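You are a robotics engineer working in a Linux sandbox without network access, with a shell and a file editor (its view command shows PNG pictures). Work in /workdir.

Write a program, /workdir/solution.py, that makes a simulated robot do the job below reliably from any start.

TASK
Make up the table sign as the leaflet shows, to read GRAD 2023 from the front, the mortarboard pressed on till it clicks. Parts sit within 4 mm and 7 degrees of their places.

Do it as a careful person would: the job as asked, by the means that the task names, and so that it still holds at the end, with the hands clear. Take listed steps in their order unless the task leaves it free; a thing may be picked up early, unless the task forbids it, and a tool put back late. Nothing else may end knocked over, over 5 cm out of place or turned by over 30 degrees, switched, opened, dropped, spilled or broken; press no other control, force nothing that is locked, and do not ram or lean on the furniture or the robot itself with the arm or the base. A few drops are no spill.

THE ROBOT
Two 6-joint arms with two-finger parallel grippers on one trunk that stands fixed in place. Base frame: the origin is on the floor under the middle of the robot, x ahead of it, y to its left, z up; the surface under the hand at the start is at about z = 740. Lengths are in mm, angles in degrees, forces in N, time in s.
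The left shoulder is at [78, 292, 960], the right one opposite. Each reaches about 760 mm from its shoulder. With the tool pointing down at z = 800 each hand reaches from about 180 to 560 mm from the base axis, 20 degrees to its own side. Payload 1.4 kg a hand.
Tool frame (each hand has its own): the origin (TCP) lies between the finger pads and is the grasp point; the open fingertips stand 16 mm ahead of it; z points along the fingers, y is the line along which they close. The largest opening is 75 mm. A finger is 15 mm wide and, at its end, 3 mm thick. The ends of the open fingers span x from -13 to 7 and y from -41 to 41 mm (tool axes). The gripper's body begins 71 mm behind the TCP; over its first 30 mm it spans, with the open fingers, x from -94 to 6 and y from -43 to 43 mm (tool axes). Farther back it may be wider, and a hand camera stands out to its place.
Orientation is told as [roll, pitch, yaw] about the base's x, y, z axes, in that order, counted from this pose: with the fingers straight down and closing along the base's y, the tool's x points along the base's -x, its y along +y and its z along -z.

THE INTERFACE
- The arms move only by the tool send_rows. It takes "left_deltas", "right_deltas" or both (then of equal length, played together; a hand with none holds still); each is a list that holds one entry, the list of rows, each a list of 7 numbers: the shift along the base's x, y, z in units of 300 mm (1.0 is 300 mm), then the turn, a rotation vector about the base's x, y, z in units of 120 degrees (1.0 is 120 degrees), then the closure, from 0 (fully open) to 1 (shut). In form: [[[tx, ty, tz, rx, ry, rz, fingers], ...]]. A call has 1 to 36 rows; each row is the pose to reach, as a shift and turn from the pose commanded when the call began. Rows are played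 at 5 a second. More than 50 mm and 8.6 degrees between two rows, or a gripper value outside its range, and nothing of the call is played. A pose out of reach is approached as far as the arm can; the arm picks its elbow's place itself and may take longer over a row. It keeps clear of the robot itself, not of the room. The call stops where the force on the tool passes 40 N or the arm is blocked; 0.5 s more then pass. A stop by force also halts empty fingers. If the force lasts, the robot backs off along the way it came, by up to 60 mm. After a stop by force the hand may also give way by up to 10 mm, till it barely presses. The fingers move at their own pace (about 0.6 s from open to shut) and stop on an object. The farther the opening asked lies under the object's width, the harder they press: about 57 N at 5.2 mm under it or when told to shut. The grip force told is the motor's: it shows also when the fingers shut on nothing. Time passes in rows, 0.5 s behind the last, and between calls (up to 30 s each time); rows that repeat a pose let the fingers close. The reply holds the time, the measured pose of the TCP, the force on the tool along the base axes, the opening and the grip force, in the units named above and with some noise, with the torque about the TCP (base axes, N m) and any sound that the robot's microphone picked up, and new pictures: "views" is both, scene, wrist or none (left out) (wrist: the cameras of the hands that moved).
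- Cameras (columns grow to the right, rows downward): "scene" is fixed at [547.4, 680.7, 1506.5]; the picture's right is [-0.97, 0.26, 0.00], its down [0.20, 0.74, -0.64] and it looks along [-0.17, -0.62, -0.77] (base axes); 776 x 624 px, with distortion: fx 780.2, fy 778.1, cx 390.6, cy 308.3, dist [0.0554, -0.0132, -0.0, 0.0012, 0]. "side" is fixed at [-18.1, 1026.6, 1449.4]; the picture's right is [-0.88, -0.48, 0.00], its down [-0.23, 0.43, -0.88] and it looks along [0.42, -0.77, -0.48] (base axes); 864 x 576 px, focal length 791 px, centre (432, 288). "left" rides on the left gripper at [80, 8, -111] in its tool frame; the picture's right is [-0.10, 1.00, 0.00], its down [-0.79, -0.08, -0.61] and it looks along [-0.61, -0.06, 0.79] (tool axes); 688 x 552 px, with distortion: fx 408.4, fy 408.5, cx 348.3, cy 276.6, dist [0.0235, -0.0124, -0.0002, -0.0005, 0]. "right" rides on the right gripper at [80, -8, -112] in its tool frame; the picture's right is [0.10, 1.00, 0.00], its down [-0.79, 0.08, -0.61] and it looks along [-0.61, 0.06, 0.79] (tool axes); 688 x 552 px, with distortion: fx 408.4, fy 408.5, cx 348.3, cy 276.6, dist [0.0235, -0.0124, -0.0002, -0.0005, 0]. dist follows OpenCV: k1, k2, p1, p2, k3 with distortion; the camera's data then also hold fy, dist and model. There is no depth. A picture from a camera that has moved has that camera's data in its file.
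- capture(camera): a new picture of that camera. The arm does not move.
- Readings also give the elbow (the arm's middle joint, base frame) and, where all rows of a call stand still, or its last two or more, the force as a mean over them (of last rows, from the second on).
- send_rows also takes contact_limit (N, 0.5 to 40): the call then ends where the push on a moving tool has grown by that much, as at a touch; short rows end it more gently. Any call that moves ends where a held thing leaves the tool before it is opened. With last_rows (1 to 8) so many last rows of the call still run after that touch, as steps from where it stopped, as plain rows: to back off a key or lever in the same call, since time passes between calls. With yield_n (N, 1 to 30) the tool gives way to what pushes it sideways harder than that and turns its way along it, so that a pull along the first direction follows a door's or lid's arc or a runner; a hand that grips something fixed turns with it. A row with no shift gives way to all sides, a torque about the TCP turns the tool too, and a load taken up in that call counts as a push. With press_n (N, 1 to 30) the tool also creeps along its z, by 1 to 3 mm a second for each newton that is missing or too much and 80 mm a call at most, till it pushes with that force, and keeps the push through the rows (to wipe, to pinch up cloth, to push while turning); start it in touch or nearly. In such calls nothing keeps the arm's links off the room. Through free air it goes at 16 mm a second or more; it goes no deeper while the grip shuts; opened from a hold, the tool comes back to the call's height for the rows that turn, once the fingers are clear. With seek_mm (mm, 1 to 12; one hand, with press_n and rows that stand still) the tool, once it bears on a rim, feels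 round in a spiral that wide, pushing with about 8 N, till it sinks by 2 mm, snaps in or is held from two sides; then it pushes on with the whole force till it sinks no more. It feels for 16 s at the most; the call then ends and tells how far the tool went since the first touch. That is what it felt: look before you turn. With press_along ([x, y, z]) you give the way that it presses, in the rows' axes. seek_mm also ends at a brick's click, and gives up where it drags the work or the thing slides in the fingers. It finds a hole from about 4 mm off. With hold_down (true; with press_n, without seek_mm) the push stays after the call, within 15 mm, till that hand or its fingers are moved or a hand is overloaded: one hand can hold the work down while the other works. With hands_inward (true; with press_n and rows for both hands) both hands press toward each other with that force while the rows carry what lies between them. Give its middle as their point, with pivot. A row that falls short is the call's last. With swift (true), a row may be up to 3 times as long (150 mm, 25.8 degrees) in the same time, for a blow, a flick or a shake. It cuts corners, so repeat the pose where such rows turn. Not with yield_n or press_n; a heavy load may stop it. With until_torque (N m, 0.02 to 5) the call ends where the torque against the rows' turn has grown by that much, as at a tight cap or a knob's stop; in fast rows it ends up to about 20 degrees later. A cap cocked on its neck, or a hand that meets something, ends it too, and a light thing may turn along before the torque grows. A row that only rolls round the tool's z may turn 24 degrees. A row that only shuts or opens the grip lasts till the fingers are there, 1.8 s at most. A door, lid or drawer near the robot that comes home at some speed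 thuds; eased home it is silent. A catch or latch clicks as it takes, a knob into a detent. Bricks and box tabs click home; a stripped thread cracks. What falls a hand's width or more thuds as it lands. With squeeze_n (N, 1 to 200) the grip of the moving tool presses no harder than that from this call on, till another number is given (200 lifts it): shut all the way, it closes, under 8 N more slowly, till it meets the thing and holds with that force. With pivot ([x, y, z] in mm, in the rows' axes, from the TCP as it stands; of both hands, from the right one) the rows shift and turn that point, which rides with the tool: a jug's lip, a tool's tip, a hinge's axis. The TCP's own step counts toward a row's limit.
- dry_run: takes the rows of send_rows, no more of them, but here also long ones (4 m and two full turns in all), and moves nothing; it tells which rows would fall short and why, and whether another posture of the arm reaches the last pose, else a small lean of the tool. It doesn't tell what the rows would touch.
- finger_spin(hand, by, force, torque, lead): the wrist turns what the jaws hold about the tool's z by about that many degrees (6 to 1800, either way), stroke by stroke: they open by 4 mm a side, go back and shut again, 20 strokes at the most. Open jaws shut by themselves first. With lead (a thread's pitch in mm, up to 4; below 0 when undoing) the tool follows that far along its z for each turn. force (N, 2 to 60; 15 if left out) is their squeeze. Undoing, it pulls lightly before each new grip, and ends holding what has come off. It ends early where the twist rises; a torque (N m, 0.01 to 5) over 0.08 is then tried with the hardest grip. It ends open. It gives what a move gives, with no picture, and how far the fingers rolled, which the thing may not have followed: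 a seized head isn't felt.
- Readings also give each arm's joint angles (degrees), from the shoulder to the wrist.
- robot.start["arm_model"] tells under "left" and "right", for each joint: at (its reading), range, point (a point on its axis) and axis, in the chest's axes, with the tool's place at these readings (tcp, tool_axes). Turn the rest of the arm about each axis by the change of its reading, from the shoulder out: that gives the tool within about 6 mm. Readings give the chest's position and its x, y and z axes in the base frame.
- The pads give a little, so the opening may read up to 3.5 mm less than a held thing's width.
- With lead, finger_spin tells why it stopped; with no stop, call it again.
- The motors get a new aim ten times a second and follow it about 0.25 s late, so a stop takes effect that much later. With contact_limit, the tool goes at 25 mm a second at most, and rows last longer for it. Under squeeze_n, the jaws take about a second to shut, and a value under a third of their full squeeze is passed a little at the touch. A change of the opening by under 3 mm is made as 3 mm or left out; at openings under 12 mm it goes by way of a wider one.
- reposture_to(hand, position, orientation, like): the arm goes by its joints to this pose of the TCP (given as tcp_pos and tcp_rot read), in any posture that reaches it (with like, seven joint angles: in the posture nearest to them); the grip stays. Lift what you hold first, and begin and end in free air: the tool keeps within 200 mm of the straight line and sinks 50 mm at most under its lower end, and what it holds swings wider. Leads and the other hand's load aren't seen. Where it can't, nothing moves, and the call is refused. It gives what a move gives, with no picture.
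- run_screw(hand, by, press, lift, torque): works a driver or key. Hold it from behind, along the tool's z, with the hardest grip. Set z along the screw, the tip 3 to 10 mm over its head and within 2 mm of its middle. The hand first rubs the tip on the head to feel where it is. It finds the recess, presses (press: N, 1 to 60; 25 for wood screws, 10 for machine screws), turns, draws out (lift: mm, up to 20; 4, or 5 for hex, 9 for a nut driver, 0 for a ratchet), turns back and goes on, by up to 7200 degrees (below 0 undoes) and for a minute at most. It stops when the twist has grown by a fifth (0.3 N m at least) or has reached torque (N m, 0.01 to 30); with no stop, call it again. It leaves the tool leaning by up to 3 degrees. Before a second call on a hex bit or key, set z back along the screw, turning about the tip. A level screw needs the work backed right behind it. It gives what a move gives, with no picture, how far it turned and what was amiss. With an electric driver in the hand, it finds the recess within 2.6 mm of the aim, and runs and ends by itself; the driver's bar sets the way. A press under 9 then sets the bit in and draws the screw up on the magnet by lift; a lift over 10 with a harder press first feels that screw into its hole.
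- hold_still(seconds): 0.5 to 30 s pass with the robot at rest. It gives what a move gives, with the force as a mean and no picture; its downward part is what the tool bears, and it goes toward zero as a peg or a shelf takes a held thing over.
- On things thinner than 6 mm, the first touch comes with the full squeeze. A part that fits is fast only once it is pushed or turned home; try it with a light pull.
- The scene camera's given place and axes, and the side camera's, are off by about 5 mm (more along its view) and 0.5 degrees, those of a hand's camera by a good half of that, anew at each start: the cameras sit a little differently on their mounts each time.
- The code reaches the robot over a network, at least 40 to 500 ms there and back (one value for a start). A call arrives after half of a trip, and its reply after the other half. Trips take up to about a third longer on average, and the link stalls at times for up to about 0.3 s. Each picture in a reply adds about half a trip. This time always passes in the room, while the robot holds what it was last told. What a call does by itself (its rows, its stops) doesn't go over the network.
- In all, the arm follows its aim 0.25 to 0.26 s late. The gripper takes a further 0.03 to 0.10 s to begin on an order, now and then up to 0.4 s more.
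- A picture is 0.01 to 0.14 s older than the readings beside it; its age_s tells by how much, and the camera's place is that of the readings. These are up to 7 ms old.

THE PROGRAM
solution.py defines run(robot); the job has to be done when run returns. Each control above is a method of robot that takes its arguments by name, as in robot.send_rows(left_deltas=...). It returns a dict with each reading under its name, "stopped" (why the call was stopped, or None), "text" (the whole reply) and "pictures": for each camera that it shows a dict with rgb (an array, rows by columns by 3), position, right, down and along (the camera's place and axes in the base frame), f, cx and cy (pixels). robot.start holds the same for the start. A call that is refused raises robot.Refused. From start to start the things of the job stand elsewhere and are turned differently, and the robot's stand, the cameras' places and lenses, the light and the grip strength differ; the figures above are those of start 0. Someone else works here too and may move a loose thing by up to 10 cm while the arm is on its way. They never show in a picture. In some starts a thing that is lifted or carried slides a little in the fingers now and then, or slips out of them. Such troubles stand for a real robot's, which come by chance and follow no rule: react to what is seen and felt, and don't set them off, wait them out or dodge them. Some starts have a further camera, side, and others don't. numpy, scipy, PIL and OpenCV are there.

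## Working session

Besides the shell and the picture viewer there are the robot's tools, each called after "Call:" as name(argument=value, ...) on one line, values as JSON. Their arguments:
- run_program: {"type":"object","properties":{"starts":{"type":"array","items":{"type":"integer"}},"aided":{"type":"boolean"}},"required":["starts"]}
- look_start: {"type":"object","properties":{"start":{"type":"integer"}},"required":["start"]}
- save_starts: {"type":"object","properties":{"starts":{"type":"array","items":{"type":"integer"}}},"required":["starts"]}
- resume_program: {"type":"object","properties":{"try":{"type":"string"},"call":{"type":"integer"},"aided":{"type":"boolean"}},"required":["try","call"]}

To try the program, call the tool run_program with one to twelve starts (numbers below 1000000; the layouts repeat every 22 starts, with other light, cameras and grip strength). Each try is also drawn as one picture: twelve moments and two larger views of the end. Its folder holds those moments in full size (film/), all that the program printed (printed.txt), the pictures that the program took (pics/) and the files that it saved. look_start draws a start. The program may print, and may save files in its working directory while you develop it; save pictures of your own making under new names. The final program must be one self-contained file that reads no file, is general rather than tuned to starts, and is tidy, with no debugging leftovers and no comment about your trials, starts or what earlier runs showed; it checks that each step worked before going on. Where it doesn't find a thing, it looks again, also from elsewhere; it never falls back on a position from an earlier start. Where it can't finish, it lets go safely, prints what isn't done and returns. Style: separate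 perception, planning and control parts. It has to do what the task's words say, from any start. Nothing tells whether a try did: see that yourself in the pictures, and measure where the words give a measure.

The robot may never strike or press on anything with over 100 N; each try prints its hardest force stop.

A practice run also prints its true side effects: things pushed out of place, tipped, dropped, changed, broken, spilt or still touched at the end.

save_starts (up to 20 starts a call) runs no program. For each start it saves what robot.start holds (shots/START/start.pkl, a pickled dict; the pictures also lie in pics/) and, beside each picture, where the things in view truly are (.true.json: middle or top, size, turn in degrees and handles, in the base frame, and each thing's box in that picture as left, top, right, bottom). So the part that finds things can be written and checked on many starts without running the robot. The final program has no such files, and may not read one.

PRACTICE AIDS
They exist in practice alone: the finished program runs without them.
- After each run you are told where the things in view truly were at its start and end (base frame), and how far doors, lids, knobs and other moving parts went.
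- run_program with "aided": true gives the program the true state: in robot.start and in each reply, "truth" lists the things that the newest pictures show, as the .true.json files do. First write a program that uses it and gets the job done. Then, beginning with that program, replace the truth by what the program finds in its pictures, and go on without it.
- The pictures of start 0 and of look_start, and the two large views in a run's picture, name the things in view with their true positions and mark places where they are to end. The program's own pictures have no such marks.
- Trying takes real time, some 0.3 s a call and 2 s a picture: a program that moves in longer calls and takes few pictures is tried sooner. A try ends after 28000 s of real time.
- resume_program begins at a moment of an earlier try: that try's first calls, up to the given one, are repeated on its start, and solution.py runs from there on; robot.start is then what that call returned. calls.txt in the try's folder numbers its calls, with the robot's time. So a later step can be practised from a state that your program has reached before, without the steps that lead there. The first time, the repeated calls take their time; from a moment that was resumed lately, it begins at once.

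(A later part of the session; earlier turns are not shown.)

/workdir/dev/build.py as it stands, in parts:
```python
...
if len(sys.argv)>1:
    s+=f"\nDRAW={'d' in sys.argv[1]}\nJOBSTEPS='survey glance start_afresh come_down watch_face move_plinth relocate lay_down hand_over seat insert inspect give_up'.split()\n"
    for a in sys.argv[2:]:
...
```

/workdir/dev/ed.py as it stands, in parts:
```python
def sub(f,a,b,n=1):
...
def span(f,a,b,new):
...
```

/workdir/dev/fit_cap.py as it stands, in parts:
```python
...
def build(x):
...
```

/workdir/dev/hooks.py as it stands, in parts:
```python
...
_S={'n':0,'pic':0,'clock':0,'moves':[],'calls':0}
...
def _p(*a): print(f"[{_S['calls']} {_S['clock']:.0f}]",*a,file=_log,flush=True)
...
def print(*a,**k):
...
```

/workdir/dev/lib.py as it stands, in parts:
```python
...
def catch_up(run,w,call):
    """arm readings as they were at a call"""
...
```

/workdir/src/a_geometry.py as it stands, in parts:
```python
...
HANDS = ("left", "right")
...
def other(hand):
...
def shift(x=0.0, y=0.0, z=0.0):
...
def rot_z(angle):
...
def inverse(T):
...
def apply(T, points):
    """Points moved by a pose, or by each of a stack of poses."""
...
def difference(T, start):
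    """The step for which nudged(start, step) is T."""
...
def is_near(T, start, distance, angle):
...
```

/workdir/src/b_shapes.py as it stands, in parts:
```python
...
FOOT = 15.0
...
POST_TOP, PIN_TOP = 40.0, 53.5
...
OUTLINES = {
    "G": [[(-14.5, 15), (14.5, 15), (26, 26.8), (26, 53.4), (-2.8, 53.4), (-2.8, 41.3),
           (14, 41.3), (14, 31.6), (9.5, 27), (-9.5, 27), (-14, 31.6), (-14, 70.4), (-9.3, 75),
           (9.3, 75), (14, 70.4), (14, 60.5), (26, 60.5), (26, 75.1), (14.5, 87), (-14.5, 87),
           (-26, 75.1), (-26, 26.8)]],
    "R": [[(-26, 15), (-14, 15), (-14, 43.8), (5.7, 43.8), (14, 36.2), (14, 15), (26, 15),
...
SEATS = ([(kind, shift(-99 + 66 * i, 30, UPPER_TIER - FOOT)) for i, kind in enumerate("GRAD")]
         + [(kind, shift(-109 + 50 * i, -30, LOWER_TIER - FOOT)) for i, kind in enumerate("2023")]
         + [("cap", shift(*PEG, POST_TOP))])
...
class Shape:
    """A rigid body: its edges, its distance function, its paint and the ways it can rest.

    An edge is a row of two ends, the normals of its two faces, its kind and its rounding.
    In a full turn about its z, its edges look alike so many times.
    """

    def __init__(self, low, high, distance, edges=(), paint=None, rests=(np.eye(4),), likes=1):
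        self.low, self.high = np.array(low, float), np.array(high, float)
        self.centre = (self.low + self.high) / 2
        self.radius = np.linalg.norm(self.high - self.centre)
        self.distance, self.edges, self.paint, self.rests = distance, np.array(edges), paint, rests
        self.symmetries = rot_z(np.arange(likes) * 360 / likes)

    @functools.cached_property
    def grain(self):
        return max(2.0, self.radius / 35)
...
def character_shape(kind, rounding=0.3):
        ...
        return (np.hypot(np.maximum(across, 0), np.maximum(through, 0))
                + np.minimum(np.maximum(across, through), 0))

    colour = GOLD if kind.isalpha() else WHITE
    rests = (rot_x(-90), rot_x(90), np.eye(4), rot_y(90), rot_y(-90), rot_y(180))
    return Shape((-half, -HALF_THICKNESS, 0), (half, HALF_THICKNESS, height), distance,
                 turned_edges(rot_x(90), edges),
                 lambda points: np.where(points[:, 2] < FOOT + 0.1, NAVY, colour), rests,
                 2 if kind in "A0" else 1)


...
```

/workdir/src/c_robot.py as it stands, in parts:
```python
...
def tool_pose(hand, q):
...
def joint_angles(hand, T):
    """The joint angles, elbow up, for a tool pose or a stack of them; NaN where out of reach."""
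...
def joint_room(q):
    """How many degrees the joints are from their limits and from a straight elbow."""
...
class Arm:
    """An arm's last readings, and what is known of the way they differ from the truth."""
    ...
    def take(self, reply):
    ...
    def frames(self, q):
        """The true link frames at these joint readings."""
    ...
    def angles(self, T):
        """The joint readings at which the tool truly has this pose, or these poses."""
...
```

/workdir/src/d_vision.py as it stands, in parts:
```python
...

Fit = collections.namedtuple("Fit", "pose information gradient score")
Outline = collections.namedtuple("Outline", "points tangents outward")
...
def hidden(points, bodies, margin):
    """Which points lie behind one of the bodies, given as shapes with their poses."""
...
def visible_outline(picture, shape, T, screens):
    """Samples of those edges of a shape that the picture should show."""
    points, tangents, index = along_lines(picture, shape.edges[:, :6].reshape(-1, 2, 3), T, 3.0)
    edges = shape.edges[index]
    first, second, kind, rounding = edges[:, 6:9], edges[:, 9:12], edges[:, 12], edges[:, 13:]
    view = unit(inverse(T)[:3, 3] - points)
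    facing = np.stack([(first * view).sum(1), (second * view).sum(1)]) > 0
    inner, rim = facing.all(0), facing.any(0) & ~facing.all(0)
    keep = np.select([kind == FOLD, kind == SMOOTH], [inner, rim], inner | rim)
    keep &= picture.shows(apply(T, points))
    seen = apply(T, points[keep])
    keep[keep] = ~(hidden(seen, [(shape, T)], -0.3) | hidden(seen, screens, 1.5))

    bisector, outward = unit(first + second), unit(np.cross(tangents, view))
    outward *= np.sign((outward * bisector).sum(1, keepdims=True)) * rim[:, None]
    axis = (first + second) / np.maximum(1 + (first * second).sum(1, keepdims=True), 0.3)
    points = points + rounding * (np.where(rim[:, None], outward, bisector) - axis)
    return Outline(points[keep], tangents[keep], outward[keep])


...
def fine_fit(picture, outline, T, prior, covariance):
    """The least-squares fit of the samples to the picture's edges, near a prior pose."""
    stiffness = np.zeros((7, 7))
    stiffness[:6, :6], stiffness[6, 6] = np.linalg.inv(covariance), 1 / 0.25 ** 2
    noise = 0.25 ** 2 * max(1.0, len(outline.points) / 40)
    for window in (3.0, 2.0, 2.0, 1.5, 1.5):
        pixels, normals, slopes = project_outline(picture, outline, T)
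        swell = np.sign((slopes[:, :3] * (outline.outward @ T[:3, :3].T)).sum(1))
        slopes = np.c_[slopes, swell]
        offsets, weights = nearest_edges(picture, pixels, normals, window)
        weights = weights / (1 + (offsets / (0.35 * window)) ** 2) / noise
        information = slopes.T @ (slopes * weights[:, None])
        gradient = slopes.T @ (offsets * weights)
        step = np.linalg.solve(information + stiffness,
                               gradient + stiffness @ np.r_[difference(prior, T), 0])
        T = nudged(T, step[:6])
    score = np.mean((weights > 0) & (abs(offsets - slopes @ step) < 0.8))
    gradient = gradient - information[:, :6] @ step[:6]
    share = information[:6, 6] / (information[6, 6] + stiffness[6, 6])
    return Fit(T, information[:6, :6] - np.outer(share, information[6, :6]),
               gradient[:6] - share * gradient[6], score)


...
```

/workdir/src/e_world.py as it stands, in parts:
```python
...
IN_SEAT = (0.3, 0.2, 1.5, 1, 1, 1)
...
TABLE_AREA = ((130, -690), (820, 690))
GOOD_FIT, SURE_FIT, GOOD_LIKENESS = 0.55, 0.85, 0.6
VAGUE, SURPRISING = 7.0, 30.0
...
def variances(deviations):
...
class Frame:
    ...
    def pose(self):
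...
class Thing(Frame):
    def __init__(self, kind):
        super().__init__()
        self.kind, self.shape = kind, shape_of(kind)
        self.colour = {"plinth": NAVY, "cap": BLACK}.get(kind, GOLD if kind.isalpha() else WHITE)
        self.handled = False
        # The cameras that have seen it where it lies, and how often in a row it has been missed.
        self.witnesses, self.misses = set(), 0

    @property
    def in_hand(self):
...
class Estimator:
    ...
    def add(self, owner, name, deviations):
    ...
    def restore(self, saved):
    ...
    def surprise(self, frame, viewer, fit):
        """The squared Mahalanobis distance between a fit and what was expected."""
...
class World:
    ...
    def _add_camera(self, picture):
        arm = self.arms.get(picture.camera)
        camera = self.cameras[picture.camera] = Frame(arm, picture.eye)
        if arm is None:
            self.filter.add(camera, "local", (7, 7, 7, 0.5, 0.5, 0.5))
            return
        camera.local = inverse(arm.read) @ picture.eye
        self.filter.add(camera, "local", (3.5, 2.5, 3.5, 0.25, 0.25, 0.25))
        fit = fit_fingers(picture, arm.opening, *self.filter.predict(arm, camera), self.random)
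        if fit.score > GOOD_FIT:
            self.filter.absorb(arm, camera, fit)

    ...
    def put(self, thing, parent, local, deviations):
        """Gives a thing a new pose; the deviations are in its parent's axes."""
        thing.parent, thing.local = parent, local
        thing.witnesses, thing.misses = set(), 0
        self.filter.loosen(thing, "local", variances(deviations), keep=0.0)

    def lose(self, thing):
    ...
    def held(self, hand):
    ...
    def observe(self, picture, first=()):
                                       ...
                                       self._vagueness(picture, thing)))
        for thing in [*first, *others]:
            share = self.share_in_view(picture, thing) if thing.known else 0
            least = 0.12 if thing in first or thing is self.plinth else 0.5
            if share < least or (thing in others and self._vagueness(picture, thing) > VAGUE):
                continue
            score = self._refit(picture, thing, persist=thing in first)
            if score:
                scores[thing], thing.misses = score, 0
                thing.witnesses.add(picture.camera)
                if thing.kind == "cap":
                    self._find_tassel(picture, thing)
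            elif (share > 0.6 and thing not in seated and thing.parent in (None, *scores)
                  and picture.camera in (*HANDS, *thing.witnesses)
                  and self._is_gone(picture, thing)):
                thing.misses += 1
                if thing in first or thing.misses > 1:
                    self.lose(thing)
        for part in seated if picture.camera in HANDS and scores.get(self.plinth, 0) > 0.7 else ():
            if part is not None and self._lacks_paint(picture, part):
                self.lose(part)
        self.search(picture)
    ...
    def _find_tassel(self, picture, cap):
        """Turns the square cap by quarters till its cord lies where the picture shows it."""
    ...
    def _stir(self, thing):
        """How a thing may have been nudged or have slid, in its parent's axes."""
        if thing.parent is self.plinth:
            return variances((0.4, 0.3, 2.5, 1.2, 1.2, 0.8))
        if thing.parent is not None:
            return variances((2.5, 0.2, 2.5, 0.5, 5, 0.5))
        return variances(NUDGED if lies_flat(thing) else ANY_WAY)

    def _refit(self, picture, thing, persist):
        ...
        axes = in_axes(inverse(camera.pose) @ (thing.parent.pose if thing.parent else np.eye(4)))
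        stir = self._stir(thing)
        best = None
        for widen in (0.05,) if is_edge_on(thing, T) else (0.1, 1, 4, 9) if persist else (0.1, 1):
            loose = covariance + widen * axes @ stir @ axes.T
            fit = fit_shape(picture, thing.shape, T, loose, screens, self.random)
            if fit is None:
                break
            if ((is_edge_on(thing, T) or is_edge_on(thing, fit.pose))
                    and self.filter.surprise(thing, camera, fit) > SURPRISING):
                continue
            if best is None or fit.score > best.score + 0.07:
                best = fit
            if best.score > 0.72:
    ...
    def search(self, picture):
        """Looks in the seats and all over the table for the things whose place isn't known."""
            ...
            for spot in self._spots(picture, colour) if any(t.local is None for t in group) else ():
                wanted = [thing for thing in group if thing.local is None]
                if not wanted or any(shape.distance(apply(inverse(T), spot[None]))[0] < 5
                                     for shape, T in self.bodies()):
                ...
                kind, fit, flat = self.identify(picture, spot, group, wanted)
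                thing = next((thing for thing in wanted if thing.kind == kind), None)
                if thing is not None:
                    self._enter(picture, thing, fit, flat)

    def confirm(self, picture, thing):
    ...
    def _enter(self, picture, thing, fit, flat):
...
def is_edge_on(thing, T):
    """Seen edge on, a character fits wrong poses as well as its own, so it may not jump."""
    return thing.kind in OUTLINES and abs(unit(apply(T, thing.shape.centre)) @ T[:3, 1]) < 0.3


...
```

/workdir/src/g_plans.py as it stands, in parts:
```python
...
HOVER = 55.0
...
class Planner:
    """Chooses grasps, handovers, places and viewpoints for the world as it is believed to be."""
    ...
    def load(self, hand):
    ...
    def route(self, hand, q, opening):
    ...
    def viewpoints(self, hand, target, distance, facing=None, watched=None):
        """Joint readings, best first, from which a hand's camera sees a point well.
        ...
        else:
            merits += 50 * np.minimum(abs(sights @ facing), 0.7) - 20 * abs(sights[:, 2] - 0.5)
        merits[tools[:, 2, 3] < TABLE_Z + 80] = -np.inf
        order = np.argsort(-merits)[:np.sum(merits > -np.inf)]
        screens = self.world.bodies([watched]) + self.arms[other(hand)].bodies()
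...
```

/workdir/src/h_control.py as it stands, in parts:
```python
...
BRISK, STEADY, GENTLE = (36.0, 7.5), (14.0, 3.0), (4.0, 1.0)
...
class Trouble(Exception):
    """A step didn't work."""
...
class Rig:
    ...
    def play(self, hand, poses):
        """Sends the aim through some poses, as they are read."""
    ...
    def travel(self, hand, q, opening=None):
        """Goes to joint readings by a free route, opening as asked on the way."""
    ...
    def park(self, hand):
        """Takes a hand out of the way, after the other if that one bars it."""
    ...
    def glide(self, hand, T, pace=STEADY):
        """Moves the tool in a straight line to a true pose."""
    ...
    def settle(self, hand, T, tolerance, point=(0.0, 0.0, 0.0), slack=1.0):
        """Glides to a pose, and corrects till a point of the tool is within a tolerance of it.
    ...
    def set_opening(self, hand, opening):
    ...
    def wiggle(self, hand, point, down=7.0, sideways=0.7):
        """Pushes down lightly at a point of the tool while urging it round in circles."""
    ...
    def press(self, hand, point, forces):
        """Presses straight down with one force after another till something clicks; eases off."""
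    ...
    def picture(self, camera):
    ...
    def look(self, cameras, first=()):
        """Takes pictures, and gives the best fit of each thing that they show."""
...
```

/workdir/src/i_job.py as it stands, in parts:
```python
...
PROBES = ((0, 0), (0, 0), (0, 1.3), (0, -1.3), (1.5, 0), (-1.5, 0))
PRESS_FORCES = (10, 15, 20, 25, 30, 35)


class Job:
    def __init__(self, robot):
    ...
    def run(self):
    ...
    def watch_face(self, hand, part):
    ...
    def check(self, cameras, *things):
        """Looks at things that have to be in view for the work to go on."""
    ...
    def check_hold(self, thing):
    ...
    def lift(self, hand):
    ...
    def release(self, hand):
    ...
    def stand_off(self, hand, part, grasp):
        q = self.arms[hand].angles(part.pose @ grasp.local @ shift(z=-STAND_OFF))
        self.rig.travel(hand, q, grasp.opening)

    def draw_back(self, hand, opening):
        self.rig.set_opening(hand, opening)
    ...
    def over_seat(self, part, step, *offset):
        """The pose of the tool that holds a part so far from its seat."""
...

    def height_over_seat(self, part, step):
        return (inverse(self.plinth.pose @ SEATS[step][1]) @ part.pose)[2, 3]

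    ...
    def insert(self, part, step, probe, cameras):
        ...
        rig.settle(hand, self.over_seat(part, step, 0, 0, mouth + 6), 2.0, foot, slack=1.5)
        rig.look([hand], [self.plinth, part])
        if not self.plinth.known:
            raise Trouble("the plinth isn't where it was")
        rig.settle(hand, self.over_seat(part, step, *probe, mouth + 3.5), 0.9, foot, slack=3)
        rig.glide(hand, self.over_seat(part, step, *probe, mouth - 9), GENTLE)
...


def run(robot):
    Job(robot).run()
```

```bash
cd /workdir && cat > dev/t_creep.py <<'E'
exec(open('/workdir/dev/lib.py').read())
import glob
for d in sorted(sum((glob.glob(f'/workdir/runs/{r}_*') for r in sys.argv[1:]),[])):
    M=pickle.load(open(d+'/moves.pkl','rb'));calls=[l.split() for l in open(d+'/calls.txt') if l.split()[0].isdigit()]
    fs=sorted((f for f in glob.glob(d+'/pics/*.json') if '/000_' not in f and 'true' not in f),key=lambda f:int(f.split('/')[-1].split('_')[0]))
    im=0;ip=0;mount={};out=[]
    for c in calls:
        if 'capture' not in ' '.join(c): im+=1;continue
        f=fs[ip];ip+=1;cam=f.split('_')[-1][:-5]
        if cam not in HANDS or im==0: continue
        j=json.load(open(f));j=j.get('camera',j) if isinstance(j.get('camera'),dict) else j
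        arm=Arm(cam);arm.take(M[im-1][2]);p=apply(inverse(arm.read),np.array(j['position']))
        out.append((int(c[0]),cam=='left',*p))
    o=np.array(out)
    for h in (0,1): o[o[:,1]==h,2:]-=np.median(o[o[:,1]==h,2:],0)
    e=np.linalg.norm(o[:,2:],axis=1)
    print(d[-12:],np.percentile(e,[50,75,90,98,100]),[(int(c),round(x,1)) for c,x in zip(o[:,0],e.tolist()) if x>1][:14])
E
head -5 runs/028_start218/calls.txt; python3 dev/t_creep.py 028 026
```

```text
1 7.4 s reposture_to
2 10.2 s send_rows
3 11.2 s reposture_to
4 13.3 s send_rows
5 13.6 s capture
026_start129 [0.59 0.89 1.15 1.7  1.87] [(12, 1.2), (70, 1.1), (78, 1.1), (114, 1.7), (118, 1.6), (124, 1.7), (151, 1.2), (153, 1.0), (164, 1.4), (167, 1.4), (175, 1.2), (208, 1.9), (213, 1.8), (223, 1.7)]
026_start141 [0.52 0.75 0.98 1.2  1.31] [(22, 1.1), (26, 1.0), (43, 1.2), (105, 1.2), (108, 1.1), (133, 1.1), (211, 1.0), (214, 1.1), (216, 1.1), (226, 1.3), (307, 1.3), (310, 1.2), (322, 1.1), (363, 1.1)]
026_start200 [0.64 0.87 1.23 1.58 1.79] [(26, 1.8), (28, 1.4), (32, 1.3), (37, 1.0), (66, 1.3), (68, 1.2), (74, 1.3), (141, 1.6), (144, 1.3), (152, 1.3), (169, 1.2), (191, 1.0), (253, 1.5), (256, 1.6)]
026_start201 [0.92 1.63 2.04 3.07 3.42] [(9, 1.2), (26, 1.4), (41, 1.3), (63, 3.1), (65, 1.7), (66, 3.0), (69, 1.6), (75, 3.1), (76, 2.1), (102, 1.1), (104, 1.4), (109, 1.2), (111, 3.2), (113, 1.7)]
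026_start202 [0.43 0.63 1.06 1.38 1.58] [(44, 1.1), (142, 1.0), (146, 1.0), (239, 1.1), (276, 1.1), (279, 1.2), (285, 1.1), (320, 1.2), (323, 1.1), (329, 1.2), (366, 1.0), (369, 1.2), (375, 1.1), (396, 1.6)]
026_start203 [0.55 0.86 1.21 1.57 1.71] [(24, 1.0), (37, 1.1), (41, 1.0), (43, 1.4), (45, 1.1), (46, 1.5), (54, 1.6), (55, 1.2), (98, 1.3), (140, 1.2), (142, 1.1), (143, 1.2), (152, 1.3), (153, 1.1)]
026_start204 [0.62 0.92 1.3  2.45 2.57] [(10, 1.1), (12, 1.3), (16, 1.0), (18, 1.7), (21, 1.6), (28, 1.3), (85, 1.2), (87, 2.3), (88, 1.3), (90, 2.3), (96, 2.3), (180, 2.6), (182, 1.2), (186, 2.6)]
026_start205 [0.48 0.76 1.75 2.68 2.82] [(23, 1.1), (33, 1.4), (40, 1.2), (42, 1.0), (49, 1.1), (53, 1.3), (56, 1.5), (62, 1.6), (98, 1.2), (101, 1.1), (107, 1.4), (147, 2.8), (150, 2.7), (158, 2.7)]
026_start206 [0.58 0.88 1.34 1.78 1.87] [(45, 1.1), (88, 1.8), (91, 1.8), (100, 1.8), (157, 1.1), (160, 1.1), (163, 1.2), (166, 1.1), (175, 1.2), (191, 1.5), (194, 1.4), (201, 1.3), (207, 1.2), (217, 1.4)]
026_start207 [0.92 1.27 1.54 1.82 2.11] [(6, 1.0), (7, 1.6), (12, 1.2), (29, 1.2), (31, 1.2), (42, 1.1), (46, 1.4), (49, 2.1), (51, 1.6), (57, 2.0), (59, 1.4), (61, 1.1), (62, 1.4), (69, 1.5)]
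026_start208 [0.7  1.17 1.79 2.39 2.63] [(24, 2.1), (39, 1.2), (42, 1.3), (44, 1.2), (49, 1.4), (55, 1.4), (67, 1.1), (77, 1.1), (96, 1.9), (99, 1.9), (105, 1.8), (127, 1.0), (138, 1.2), (140, 2.5)]
026_start209 [0.87 1.2  1.86 2.15 2.64] [(8, 1.1), (29, 1.9), (31, 1.9), (37, 1.5), (63, 1.0), (67, 1.2), (73, 1.1), (75, 1.9), (78, 2.0), (89, 1.8), (95, 2.0), (105, 1.8), (124, 2.1), (126, 2.1)]
028_start210 [0.5  0.72 0.94 1.09 1.33] [(21, 1.0), (105, 1.0), (202, 1.0), (210, 1.1), (360, 1.0), (370, 1.0), (390, 1.1), (398, 1.1), (404, 1.1), (413, 1.1), (445, 1.0), (449, 1.3), (471, 1.1)]
028_start211 [0.94 1.63 1.97 2.58 2.91] [(13, 1.6), (29, 1.8), (46, 1.1), (50, 2.1), (52, 1.8), (63, 1.7), (66, 1.1), (85, 2.5), (87, 1.9), (88, 2.7), (90, 1.7), (98, 2.6), (99, 2.0), (104, 1.6)]
028_start212 [0.61 0.92 1.39 1.63 1.74] [(45, 1.5), (49, 1.5), (55, 1.6), (77, 1.2), (84, 1.1), (86, 1.0), (133, 1.7), (137, 1.3), (143, 1.6), (167, 1.1), (183, 1.4), (186, 1.5), (192, 1.3), (225, 1.6)]
028_start213 [0.94 1.28 1.48 1.71 2.  ] [(7, 1.3), (30, 1.2), (48, 1.1), (50, 1.2), (62, 1.6), (82, 1.3), (85, 1.5), (87, 1.7), (91, 1.5), (93, 1.8), (96, 1.9), (104, 1.9), (105, 1.0), (110, 1.1)]
028_start214 [0.68 1.09 1.48 1.98 2.22] [(10, 1.1), (26, 1.1), (28, 1.5), (37, 1.3), (57, 2.0), (60, 1.8), (70, 2.0), (76, 1.5), (90, 1.6), (110, 1.1), (113, 1.1), (120, 1.1), (126, 1.0), (128, 1.2)]
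028_start215 [0.81 1.4  1.98 2.69 3.05] [(7, 1.0), (9, 1.1), (13, 1.6), (29, 1.3), (33, 1.3), (37, 1.7), (75, 1.4), (79, 1.4), (99, 1.5), (103, 1.1), (115, 1.2), (133, 3.1), (135, 1.7), (136, 2.8)]
028_start216 [0.6  0.87 1.27 1.91 2.  ] [(45, 1.7), (51, 1.0), (66, 1.2), (68, 1.0), (77, 1.0), (79, 1.4), (82, 1.5), (89, 1.2), (112, 1.7), (114, 1.9), (118, 1.8), (120, 1.6), (123, 1.6), (130, 1.7)]
028_start217 [0.76 1.26 1.62 2.67 2.98] [(7, 1.2), (10, 1.1), (25, 1.9), (27, 1.8), (32, 1.4), (37, 2.4), (58, 1.7), (61, 1.4), (63, 1.3), (67, 1.4), (69, 1.6), (72, 1.7), (82, 2.0), (100, 1.0)]
028_start218 [0.81 1.1  1.3  1.76 1.97] [(7, 1.2), (26, 1.1), (28, 1.1), (33, 1.0), (35, 1.5), (41, 1.2), (45, 1.1), (49, 1.4), (55, 1.2), (79, 1.0), (109, 1.1), (111, 1.1), (126, 1.2), (129, 1.2)]
028_start219 [0.54 0.8  1.1  1.31 1.66] [(98, 1.3), (136, 1.0), (153, 1.3), (156, 1.2), (163, 1.2), (195, 1.1), (252, 1.2), (255, 1.2), (257, 1.0), (264, 1.2), (272, 1.2), (340, 1.1), (355, 1.1), (358, 1.1)]
028_start220 [0.54 0.93 1.27 2.49 2.86] [(29, 1.2), (34, 1.2), (36, 1.3), (47, 1.2), (50, 1.0), (65, 1.0), (68, 1.2), (75, 1.4), (115, 1.9), (119, 2.4), (125, 2.2), (148, 1.2), (151, 1.3), (153, 1.0)]
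028_start221 [0.66 0.99 1.43 1.85 2.15] [(12, 1.1), (72, 1.3), (76, 1.2), (82, 1.6), (118, 1.0), (119, 1.1), (121, 1.4), (127, 1.1), (160, 1.4), (163, 1.3), (165, 1.4), (172, 1.4), (173, 1.2), (179, 1.2)]
```

```bash
cd /workdir && ls runs/028_start218/s02*.pkl | head -8; cat > /tmp/x_creep.py <<'E'
def _x(job):
    _S.update(job=job)
    rig=job.rig;hand='right';arm=job.arms[hand];part=job.held()
    r=rig.robot.capture(camera='right');_p('capture keys',list(r))
    np.set_printoptions(precision=2)
    for z in (21,28,19,24,21,30,27,24,21,40,21):
        rig.glide(hand,job.over_seat(part,3,0,0,z))
        for i in range(3):
            q=arm.q;T=arm.pose
            rig.play(hand,[rig.aims[hand]]*1)
            _p('     hold dq',arm.q-q,'dT',difference(arm.pose,T)[:3],'lead',joint_angles(hand,rig.aims[hand])-arm.q)
Job.run=_x
E
python3 dev/build.py x snap=028_start218:220 exp=/tmp/x_creep.py
```

```text
runs/028_start218/s0202.pkl
runs/028_start218/s0204.pkl
runs/028_start218/s0206.pkl
runs/028_start218/s0208.pkl
runs/028_start218/s0210.pkl
runs/028_start218/s0220.pkl
runs/028_start218/s0233.pkl
runs/028_start218/s0248.pkl
```

Call:
resume_program(try="028_start218", call=220)

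```text
start 218: the program ran to its end; ended at 513 s after 48 calls; force stops 0; side effects: sg d is still touched; picture: runs/029_start218/film.png
truly, at the start (base frame, mm): sign plinth middle [461.0, -9.0, 779.0], turned 150.0 degrees; g-shaped letter middle [641.0, -398.0, 748.0], turned -80.0 degrees; r-shaped letter middle [558.0, 173.0, 748.0], turned -99.0 degrees; a-shaped letter middle [546.0, -225.0, 748.0], turned -86.0 degrees; d-shaped letter middle [679.0, 256.0, 748.0], turned -102.0 degrees; two-shaped numeral middle [423.0, -290.0, 748.0], turned -103.0 degrees; zero-shaped numeral middle [421.0, 252.0, 748.0], turned -92.0 degrees; two-shaped numeral middle [421.0, 183.0, 748.0], turned -113.0 degrees; three-shaped numeral middle [513.0, -372.0, 748.0], turned -46.0 degrees; mortarboard middle [417.0, -194.0, 751.0], turned 19.0 degrees
truly, at the end (base frame, mm): sign plinth middle [335.0, 42.0, 779.0], turned 110.0 degrees; g-shaped letter middle [341.0, -61.0, 846.0], turned 110.0 degrees; r-shaped letter middle [318.0, 1.0, 846.0], turned 109.0 degrees; a-shaped letter middle [296.0, 62.0, 846.0], turned 110.0 degrees; d-shaped letter middle [274.0, 122.0, 868.0], turned 110.0 degrees; two-shaped numeral middle [423.0, -290.0, 748.0], turned -103.0 degrees; zero-shaped numeral middle [421.0, 252.0, 748.0], turned -92.0 degrees; two-shaped numeral middle [421.0, 183.0, 748.0], turned -113.0 degrees; three-shaped numeral middle [513.0, -372.0, 748.0], turned -46.0 degrees; mortarboard middle [417.0, -194.0, 751.0], turned 19.0 degrees
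calls 268 pics 92 clock 513 cpu 1
```

```bash
cd /workdir && cut -c1-200 runs/029_start218/log.txt
```

```text
[224 0] capture keys ['stopped', 'text', 'taken', 'pictures']
[225 463]    glide r 5.5 err [-1.18 -0.5   0.71 -0.39  0.28  0.35] F [ 0.1  0.3 -1.3] w 15.3
[226 464]      hold dq [ 0.01 -0.08  0.12 -0.12  0.07  0.03] dT [ 0.16 -0.12 -0.45] lead [-0.21 -1.02 -0.31 -0.23 -0.22  0.04]
[227 465]      hold dq [ 0.   -0.   -0.02  0.02  0.    0.  ] dT [0.  0.  0.1] lead [-0.21 -1.02 -0.28 -0.25 -0.22  0.04]
[228 466]      hold dq [-0.    0.04 -0.09  0.05 -0.   -0.  ] dT [0.08 0.16 0.4 ] lead [-0.2  -1.06 -0.2  -0.3  -0.21  0.05]
[229 468]    glide r 6.3 err [ 0.03 -1.3   0.02 -0.34 -0.24 -0.04] F [-0.1  0.  -1.6] w 15.3
[230 469]      hold dq [ 0.   -0.   -0.02  0.02  0.    0.  ] dT [0.  0.  0.1] lead [-0.23 -0.91 -0.51  0.1  -0.14  0.19]
[231 470]      hold dq [ 0.01  0.02 -0.06  0.04  0.    0.01] dT [0.05 0.1  0.29] lead [-0.23 -0.94 -0.44  0.06 -0.14  0.19]
[232 471]      hold dq [-0.04 -0.06  0.09 -0.09 -0.08 -0.02] dT [ 0.05 -0.   -0.08] lead [-0.19 -0.87 -0.53  0.15 -0.05  0.21]
[233 472]    glide r 9.4 err [ 0.36 -0.64  1.46 -0.06 -0.2  -0.19] F [-0.2 -1.4  0.8] w 15.3
[234 473]      hold dq [-0.01 -0.02  0.08 -0.06 -0.   -0.01] dT [-0.05 -0.1  -0.37] lead [-0.25  0.71  0.14 -0.3  -0.52  0.07]
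[235 474]      hold dq [0. 0. 0. 0. 0. 0.] dT [0. 0. 0.] lead [-0.25  0.71  0.14 -0.3  -0.52  0.07]
[236 475]      hold dq [-0.01 -0.02  0.06 -0.04 -0.   -0.01] dT [-0.05 -0.1  -0.28] lead [-0.24  0.73  0.08 -0.27 -0.52  0.08]
[237 477]    glide r 4.3 err [-1.14 -1.44 -1.87 -0.24  0.52  0.14] F [-2.7 -3.1 -2.2] w 15.3
[238 478]      hold dq [ 0.   -0.   -0.02  0.02  0.    0.  ] dT [-0.    0.    0.09] lead [-0.09  0.6  -0.61  0.07 -0.13 -0.05]
[239 479]      hold dq [0. 0. 0. 0. 0. 0.] dT [0. 0. 0.] lead [-0.09  0.6  -0.61  0.07 -0.13 -0.05]
[240 480]      hold dq [-0.    0.04 -0.07  0.03 -0.   -0.  ] dT [0.1  0.1  0.01] lead [-0.09  0.56 -0.54  0.04 -0.13 -0.04]
[241 482]    glide r 2.1 err [ 0.69 -1.52  0.47 -0.3  -0.01 -0.27] F [1.9 1.5 1.1] w 15.3
[242 483]      hold dq [0. 0. 0. 0. 0. 0.] dT [0. 0. 0.] lead [ 0.04 -0.68  0.38 -0.62  0.07  0.07]
[243 484]      hold dq [ 0.01 -0.01  0.02 -0.01  0.    0.01] dT [-0.02 -0.04  0.  ] lead [ 0.03 -0.67  0.36 -0.61  0.07  0.06]
[244 485]      hold dq [-0.01 -0.02  0.04 -0.02 -0.   -0.01] dT [-0.04 -0.08  0.  ] lead [ 0.04 -0.64  0.32 -0.6   0.07  0.07]
[245 486]    glide r 8.7 err [-0.56 -2.2  -0.62 -0.27  0.19  0.  ] F [-0.3  0.6 -0.3] w 15.3
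[246 487]      hold dq [ 0.03 -0.11  0.17 -0.14  0.07  0.05] dT [ 0.14 -0.13  0.11] lead [ 0.17 -0.49 -1.02  0.3  -0.29 -0.17]
[247 488]      hold dq [ 0.01  0.02 -0.04  0.02  0.    0.01] dT [0.05 0.1  0.19] lead [ 0.17 -0.51 -0.97  0.29 -0.29 -0.18]
[248 489]      hold dq [ 0.   -0.   -0.02  0.02  0.    0.  ] dT [-0.   0.   0.1] lead [ 0.17 -0.51 -0.95  0.27 -0.29 -0.18]
[249 491]    glide r 3.6 err [-0.43 -0.9   0.13  0.16  0.16  0.05] F [ 0.5 -0.9  1.1] w 15.3
[250 492]      hold dq [-0.02  0.09 -0.16  0.15 -0.07 -0.04] dT [-0.13  0.18  0.74] lead [ 0.29  0.85 -0.18 -0.15  0.05  0.32]
[251 493]      hold dq [ 0.01 -0.01  0.05 -0.04  0.    0.01] dT [-0.03 -0.06 -0.21] lead [ 0.28  0.86 -0.22 -0.11  0.04  0.31]
[252 494]      hold dq [ 0.03  0.08 -0.12  0.1   0.08  0.01] dT [ 0.22 -0.08  0.06] lead [ 0.25  0.79 -0.11 -0.21 -0.04  0.3 ]
[253 495]    glide r 3.8 err [-0.07 -1.84 -1.54 -0.37  0.08 -0.1 ] F [-0.4 -1.4 -0.9] w 15.3
[254 496]      hold dq [-0.01  0.08 -0.12  0.12 -0.07 -0.03] dT [-0.18  0.05 -0.11] lead [ 0.21  0.72  0.04 -0.43  0.22  0.32]
[255 498]      hold dq [-0.01 -0.02  0.06 -0.04 -0.   -0.01] dT [-0.05 -0.1  -0.28] lead [ 0.22  0.75 -0.02 -0.39  0.22  0.33]
[256 498]      hold dq [0. 0. 0. 0. 0. 0.] dT [0. 0. 0.] lead [ 0.22  0.75 -0.02 -0.39  0.22  0.33]
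[257 500]    glide r 2.2 err [-0.73 -0.85 -3.34 -0.25  0.33 -0.02] F [ 0.9 -0.9  0.2] w 15.3
[258 501]      hold dq [ 0.01 -0.01  0.04 -0.03  0.    0.01] dT [-0.11 -0.02 -0.2 ] lead [ 0.2   0.56 -0.18 -0.15 -0.11  0.29]
[259 502]      hold dq [0. 0. 0. 0. 0. 0.] dT [0. 0. 0.] lead [ 0.2   0.56 -0.18 -0.15 -0.11  0.29]
[260 503]      hold dq [ 0.    0.    0.02 -0.02  0.    0.  ] dT [ 0.   -0.   -0.09] lead [ 0.2   0.56 -0.2  -0.12 -0.11  0.29]
[261 505]    glide r 22.7 err [-0.2  -0.85 -0.72 -0.39 -0.05  0.24] F [-0.2 -1.1 -2.1] w 15.3
[262 506]      hold dq [ 0.    0.   -0.02  0.02  0.    0.  ] dT [0.   0.   0.11] lead [ 0.17 -0.89 -0.17 -0.15  0.06  0.05]
[263 507]      hold dq [ 0.01  0.03 -0.07  0.04  0.    0.01] dT [0.01 0.12 0.31] lead [ 0.16 -0.92 -0.1  -0.19  0.06  0.05]
[264 508]      hold dq [-0.01  0.02 -0.05  0.04 -0.   -0.01] dT [0.03 0.06 0.23] lead [ 0.18 -0.94 -0.05 -0.23  0.06  0.06]
[265 510]    glide r 18.9 err [-0.72 -0.61  1.23 -0.07 -0.02  0.12] F [2.9 4.4 1.4] w 15.3
[266 511]      hold dq [-0.02  0.09 -0.14  0.13 -0.07 -0.04] dT [-0.12  0.18  0.63] lead [ 0.15 -0.81  0.36 -0.62 -0.21  0.32]
[267 512]      hold dq [ 0.   -0.04  0.07 -0.03  0.    0.  ] dT [-0.08 -0.16 -0.31] lead [ 0.14 -0.77  0.29 -0.6  -0.21  0.31]
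[268 513]      hold dq [0. 0. 0. 0. 0. 0.] dT [0. 0. 0.] lead [ 0.14 -0.77  0.29 -0.6  -0.21  0.31]
```

```bash
cd /workdir && cp -r src /tmp/src_028 && grep -h -B1 " press " runs/02[68]*/log.txt | grep glide | cut -c1-110 | head -30; cat dev/ed.py; python3 - <<'E'
import glob,re,numpy as np
sc=[]
for f in glob.glob('/workdir/runs/02[68]*/log.txt'):
    L=open(f).read().split('\n')
    for i,l in enumerate(L):
        if 'glide' in l and ' 55.0 ' in l and i+2<len(L) and ' pic ' in L[i+1] and ' pic ' in L[i+2] and 'pl*' in L[i+1]+L[i+2]:
            s=[re.search(r'(?<!pl)\*:(0\.\d\d|1.00)',x) for x in L[i+1:i+3]]
            sc.append(('scene' in L[i+1],*[float(x.group(1)) if x else 0 for x in s]))
s=np.array(sc);print(len(s));
for k in (0,1): print(k,(s[:,0]==k).sum(),np.percentile(s[s[:,0]==k,1],[2,5,10,25,50]),np.percentile(s[s[:,0]==k,2],[2,5,10,25,50]))
E
```

```text
[464 920]    glide r 4.0 err [-0.4  0.3  1.4  0.2 -0.1  0. ] F [0.  1.9 3. ] w 52.9
[431 795]    glide l 1.5 err [ 0.9  0.4  1.4 -0.1  0.  -0. ] F [ 2.7 -3.4 -0.4] w 53.0
[474 955]    glide l 6.7 err [ 0.6  0.4  1.7  0.1 -0.2  0.3] F [ 1.9 -4.2  3.9] w 52.8
[469 815]    glide l 4.6 err [ 0.1 -0.4  1.9 -0.1 -0.  -0.1] F [ 0.4 -0.5  3. ] w 53.0
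[414 688]    glide r 7.7 err [ 0.1 -0.5  1.1  0.   0.1 -0. ] F [-2.  -0.6  3.3] w 53.1
[457 868]    glide r 2.0 err [ 0.6  0.1  1.7 -0.1 -0.1  0.1] F [0.4 0.  2.2] w 52.9
[449 885]    glide r 5.0 err [-0.2  0.6  1.6  0.2  0.2 -0.1] F [1.7 0.5 2.1] w 53.1
[473 882]    glide r 5.0 err [ 0.1 -0.4  1.9 -0.  -0.1  0. ] F [-0.4 -0.7  3.3] w 52.9
[562 964]    glide l 5.4 err [-0.1 -0.4  1.  -0.1 -0.1  0.1] F [ 0.8 -2.3  3.1] w 52.9
[456 804]    glide l 3.6 err [ 0.2  0.4  1.4 -0.  -0.   0. ] F [-0.1  0.   2.7] w 52.8
[412 836]    glide r 5.1 err [ 0.4  0.7  2.3  0.2 -0.3  0.1] F [0.5 1.8 3.5] w 52.9
[472 879]    glide l 6.6 err [-0.1 -0.   0.5  0.1  0.  -0. ] F [-0.8 -1.2  3.2] w 53.1
[477 836]    glide l 4.5 err [ 0.   0.6  1.4  0.1  0.1 -0.1] F [0.4 0.5 3.9] w 53.0
[472 892]    glide r 6.9 err [-0.2  0.6  1.7 -0.   0.   0. ] F [0.5 1.7 4.5] w 52.8
[433 907]    glide r 5.1 err [-0.1  0.   1.3  0.2 -0.2  0.1] F [0.  1.2 2.2] w 53.1
[494 988]    glide l 6.4 err [ 0.6 -0.1  1.5 -0.1 -0.1  0. ] F [0.2 0.2 3.2] w 52.9
[444 802]    glide r 5.3 err [-0.5  0.5  1.6  0.   0.2  0.3] F [0.6 0.8 3.1] w 52.9
[823 1818]    glide r 6.3 err [-0.4 -0.1  2.  -0.3 -0.2  0.1] F [ 0.2 -1.   3.7] w 52.9
[480 930]    glide l 7.5 err [ 0.5 -0.3  2.2  0.  -0.1  0. ] F [1.2 0.3 2.7] w 52.8
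[494 985]    glide r 1.6 err [-0.7 -0.2  1.3  0.  -0.1  0.2] F [-1.6 -2.3  1.2] w 53.0
[527 970]    glide l 2.4 err [-0.5 -0.3  1.2  0.1 -0.1 -0.1] F [ 1.6 -1.5  2.7] w 52.9
[486 923]    glide l 4.1 err [-0.4 -0.1  1.5  0.1  0.  -0.1] F [-2.7  1.4  2.6] w 52.8
[475 894]    glide l 4.7 err [ 0.2  0.4  1.7 -0.2 -0.   0. ] F [-0.3  0.2  3.2] w 52.9
def sub(f,a,b,n=1):
    f='/workdir/'+f;s=open(f).read();assert s.count(a)>=1,(f,a);open(f,'w').write(s.replace(a,b) if n==0 else s.replace(a,b,n))
def span(f,a,b,new):
    f='/workdir/'+f;s=open(f).read();i=s.index(a);j=s.index(b,i) if b else len(s);open(f,'w').write(s[:i]+new+s[j:])
210
0 191 [0.    0.585 0.66  0.705 0.75 ] [0.   0.   0.66 0.79 0.88]
1 19 [0.   0.   0.   0.55 0.6 ] [0.2556 0.639  0.71   0.73   0.81  ]
```

```bash
cd /workdir && python3 - <<'E'
exec(open('/workdir/dev/ed.py').read())
# --- shapes
sub('src/b_shapes.py','''    In a full turn about its z, its edges look alike so many times.
    """

    def __init__(self, low, high, distance, edges=(), paint=None, rests=(np.eye(4),), likes=1):
''','''    In a full turn about its z, its edges look alike so many times. A plate has two faces across y.
    """

    def __init__(self, low, high, distance, edges=(), paint=None, rests=(np.eye(4),), likes=1,
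                 is_plate=False):
''')
sub('src/b_shapes.py','''        self.symmetries = rot_z(np.arange(likes) * 360 / likes)
''','''        self.symmetries, self.is_plate = rot_z(np.arange(likes) * 360 / likes), is_plate
''')
sub('src/b_shapes.py','''2 if kind in "A0" else 1)''','''likes=2 if kind in "A0" else 1, is_plate=True)''')
# --- vision
sub('src/d_vision.py','''Fit = collections.namedtuple("Fit", "pose information gradient score")''','''# The score is the share of samples that lie on edges; weakest is that of the worst direction.
Fit = collections.namedtuple("Fit", "pose information gradient score weakest")''')
sub('src/d_vision.py','''    axis = (first + second) / np.maximum(1''','''    # The edges of a face that is seen edge on fall into one line, of which only the outermost show.
    crowded = shape.is_plate & keep & (abs(view[:, 1]) < 0.15) & (abs(tangents[:, 1]) < 0.5)
    beyond = (points + 0.3 * outward - 100 * view)[crowded]
    keep[crowded] = rim[crowded] & ~hidden(apply(T, beyond), [(shape, T)], 0.0)
    axis = (first + second) / np.maximum(1''')
sub('src/d_vision.py','''    score = np.mean((weights > 0) & (abs(offsets - slopes @ step) < 0.8))
''','''    met = (weights > 0) & (abs(offsets - slopes @ step) < 0.8)
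    shares = np.linalg.solve(normals.T @ normals + np.eye(2), normals[met].T @ normals[met])
''')
sub('src/d_vision.py','''gradient[:6] - share * gradient[6], score)''','''gradient[:6] - share * gradient[6], met.mean(), np.linalg.eigvals(shares).real.min())''')
# --- world
sub('src/e_world.py','''            if ((is_edge_on(thing, T) or is_edge_on(thing, fit.pose))
                    and self.filter.surprise(thing, camera, fit) > SURPRISING):
                continue
''','''            if is_edge_on(thing, T) or is_edge_on(thing, fit.pose):
                if self.filter.surprise(thing, camera, fit) > SURPRISING:
                    continue
                fit = fit._replace(score=fit.weakest)
''')
sub('src/e_world.py','''    return thing.kind in OUTLINES and abs(''','''    return thing.shape.is_plate and abs(''')
sub('src/e_world.py','''variances((0.4, 0.3, 2.5, 1.2, 1.2, 0.8))''','''variances((0.8, 0.3, 2.5, 1.2, 2.5, 0.8))''')
sub('src/e_world.py','''                thing = next((thing for thing in wanted if thing.kind == kind), None)
                if thing is not None:
                    self._enter(picture, thing, fit, flat)
''','''                # One more of a kind than there is means that another thing was taken for it.
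                rivals = [thing for thing in group if thing.kind == kind and thing.parent is None
                          and (not thing.known or fit.score > thing.best_score + 0.08)]
                if rivals:
                    self._enter(picture, min(rivals, key=lambda one: one.best_score), fit, flat)
''')
sub('src/e_world.py','''        # The cameras that have seen it where it lies, and how often in a row it has been missed.
        self.witnesses, self.misses = set(), 0

''','''        # The cameras that have seen it where it lies with their best scores, and how often in a row
        # it has been missed.
        self.witnesses, self.misses = {}, 0

    def note(self, camera, score):
        self.witnesses[camera], self.misses = max(score, self.witnesses.get(camera, 0)), 0

    @property
    def best_score(self):
        return max(self.witnesses.values(), default=1.0) if self.known else 0.0

''')
sub('src/e_world.py','thing.witnesses, thing.misses = set(), 0','thing.witnesses, thing.misses = {}, 0')
sub('src/e_world.py','''                scores[thing], thing.misses = score, 0
                thing.witnesses.add(picture.camera)
''','''                scores[thing] = score
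                thing.note(picture.camera, score)
''')
sub('src/e_world.py','''        camera = self.cameras[picture.camera]
        T = camera.pose @ fit.pose
        if flat:''','''        """Gives a thing the pose of a fit, face up where it looks the same either way."""
        camera = self.cameras[picture.camera]
        fit = fit._replace(pose=min(fit.pose @ thing.shape.symmetries,
                                    key=lambda T: (camera.pose @ T)[2, 1]))
        T = camera.pose @ fit.pose
        if flat:''')
sub('src/e_world.py','''        thing.witnesses.add(picture.camera)
        if thing.kind == "cap":
            self._find_tassel(picture, thing)

    def _spots''','''        thing.note(picture.camera, fit.score)
        if thing.kind == "cap":
            self._find_tassel(picture, thing)

    def _spots''')
sub('src/e_world.py','''                wanted = [thing for thing in group if thing.local is None]
                if not wanted or''','''                wanted = [thing for thing in group if thing.local is None]
                if not wanted or''')
# --- plans
sub('src/g_plans.py','''            merits += 50 * np.minimum(abs(sights @ facing), 0.7) - 20 * abs(sights[:, 2] - 0.5)
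''','''            merits += 50 * np.minimum(abs(sights @ facing), 0.7) - 20 * abs(sights[:, 2] - 0.5)
            merits[abs(sights @ facing) < 0.35] = -np.inf
''')
# --- job
sub('src/i_job.py','''PRESS_FORCES = (10, 15, 20, 25, 30, 35)
''','''PRESS_FORCES = (10, 15, 20, 25, 30, 35)
# The joint readings at which a hand holds a part up for the other hand's camera.
SHOWING = np.array([15.0, 5.0, 95.0, 72.0, 90.0, 15.0])
''')
sub('src/i_job.py','''        self.rig.travel(hand, q, grasp.opening)

    def draw_back''','''        self.rig.set_opening(hand, grasp.opening)
        self.rig.travel(hand, q)

    def draw_back''')
span('src/i_job.py','    def height_over_seat','\n\ndef run(robot)','''    def is_in(self, part, step, height):
        """Whether a part is right over its seat, and by less than a height."""
        x, y, z = (inverse(self.plinth.pose @ SEATS[step][1]) @ part.pose)[:3, 3]
        return np.hypot(x, y) < 4 and z < height

    def hover(self, part, step):
        """Brings a part over its seat, and gives the cameras that watch it there."""
        rig, hand = self.rig, part.parent.hand
        rig.park(other(hand))
        rig.travel(hand, self.arms[hand].angles(self.over_seat(part, step, 0, 0, HOVER - 10)))
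        rig.look([hand], [self.plinth, part])
        if not self.plinth.known:
            raise Trouble("the plinth isn't where it was")
        return (self.watch_face(other(hand), part) or ["scene"]) + [hand]

    def show(self, part):
        """Holds a part up to the other hand's camera, to learn how it lies in the fingers."""
        hand = part.parent.hand
        self.rig.park(other(hand))
        self.rig.travel(hand, SHOWING)
        self.check(self.watch_face(other(hand), part) + [hand], part)

    def seat(self, part, step):
        """Sets a part in its seat, while the other hand's camera watches if it can."""
        rig, hand, plinth = self.rig, part.parent.hand, self.plinth
        cameras = self.hover(part, step)
        for count, probe in enumerate(PROBES):
            if part not in rig.look(cameras, [plinth, part]) or (count == 1 and "scene" in cameras):
                self.show(part)
                cameras = self.hover(part, step)
                rig.look(cameras, [plinth, part])
            self.check_hold(part)
            if self.insert(part, step, probe):
                break
        else:
            self.lift(hand)
            raise Trouble(f"the {part.kind} didn't go into its seat")
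        if part.kind == "cap":
            rig.press(hand, part.local[:3, 3], PRESS_FORCES)
        self.world.put(part, plinth, SEATS[step][1], IN_SEAT)
        self.release(hand)
        if rig.look(cameras, [plinth, part]).get(part, 0) < CLEAR_FIT:
            self.inspect(part)

    def inspect(self, part):
        """Looks at a seated part from elsewhere, and gives it up for lost if it isn't seen."""
        for hand in HANDS:
            self.rig.park(other(hand))
            if not part.known:
                return
            if part in self.rig.look(self.watch_face(hand, part), [self.plinth, part]):
                return
        self.world.lose(part)

    def insert(self, part, step, probe):
        """Lowers a part into its seat, and tells whether it went in; if not, lifts it off again."""
        rig, hand, foot = self.rig, part.parent.hand, part.local[:3, 3]
        mouth = PIN_TOP - POST_TOP if part.kind == "cap" else FOOT
        if not (self.plinth.known
                and is_near(self.over_seat(part, step, 0, 0, mouth), self.arms[hand].pose, 60, 25)):
            raise Trouble("the plinth isn't where it was")
        rig.settle(hand, self.over_seat(part, step, 0, 0, mouth + 6), 2.0, foot, slack=1.5)
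        self.check([hand], self.plinth, also=[part])
        rig.settle(hand, self.over_seat(part, step, *probe, mouth + 3.5), 0.9, foot, slack=3)
        rig.glide(hand, self.over_seat(part, step, *probe, mouth - 9), GENTLE)
        if not self.is_in(part, step, mouth - 5):
            rig.wiggle(hand, foot)
        for _ in range(2):
            if self.is_in(part, step, mouth - 5):
                rig.glide(hand, self.over_seat(part, step, 0, 0, -1), GENTLE)
            if self.is_in(part, step, 5):
                return True
        rig.glide(hand, shift(z=12) @ self.arms[hand].pose)
        rig.glide(hand, self.over_seat(part, step, 0, 0, mouth + 8))
        return False
''')
sub('src/i_job.py','''        self.check([hand], self.plinth, also=[part])
''','''        rig.look([hand], [self.plinth, part])
        if not self.plinth.known:
            raise Trouble("the plinth isn't where it was")
''')
sub('src/e_world.py','GOOD_FIT, SURE_FIT, GOOD_LIKENESS = 0.55, 0.85, 0.6','GOOD_FIT, CLEAR_FIT, SURE_FIT, GOOD_LIKENESS = 0.55, 0.62, 0.85, 0.6')
sub('dev/build.py','seat insert inspect','seat show insert inspect')
E
cat > /tmp/t.py <<'E'
exec(open('/workdir/dev/lib.py').read())
for h in HANDS:
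    T=tool_pose(h,SHOWING);print(T[:3,3],T[:3,1],T[:3,2],joint_room(SHOWING))
w=restore('028_start218',210);catch_up('028_start218',w,210)
p=Planner(w);part=w.held('right');print(p.route('right',SHOWING,16))
w.arms['right'].q=SHOWING;w.arms['right'].read=tool_pose('right',SHOWING)
for q in itertools.islice(p.viewpoints('left',part.middle,190,part.pose[:3,1],part),3):
    eye=w.arms['left'].frames(q)[-1]@w.cameras['left'].local;print(q,eye[:3,3]-part.middle,p.route('left',q,75) is not None)
E
python3 /tmp/t.py
```

```text
[333.37 214.96 995.66] [ 0.    1.   -0.04] [ 0.13 -0.04 -0.99] 16.0
[ 333.37 -214.96  995.66] [-0.    1.    0.04] [ 0.13  0.04 -0.99] 16.0
[[ 49.24  -6.36  57.28  49.84  61.87 -38.79]
 [ 15.     5.    95.    72.    90.    15.  ]]
[ 59.79  -0.09  92.4   48.3   77.19 -62.52] [-18.33 276.92 153.17] True
[ 63.52   0.27  89.4   41.34  87.77 -23.52] [-85.63 271.71 146.29] True
[32.19 23.88 81.65 53.06 40.9  47.1 ] [-52.72 257.33 149.62] True
```

```bash
cd /workdir && python3 dev/build.py d
```

```text
(no output)
```

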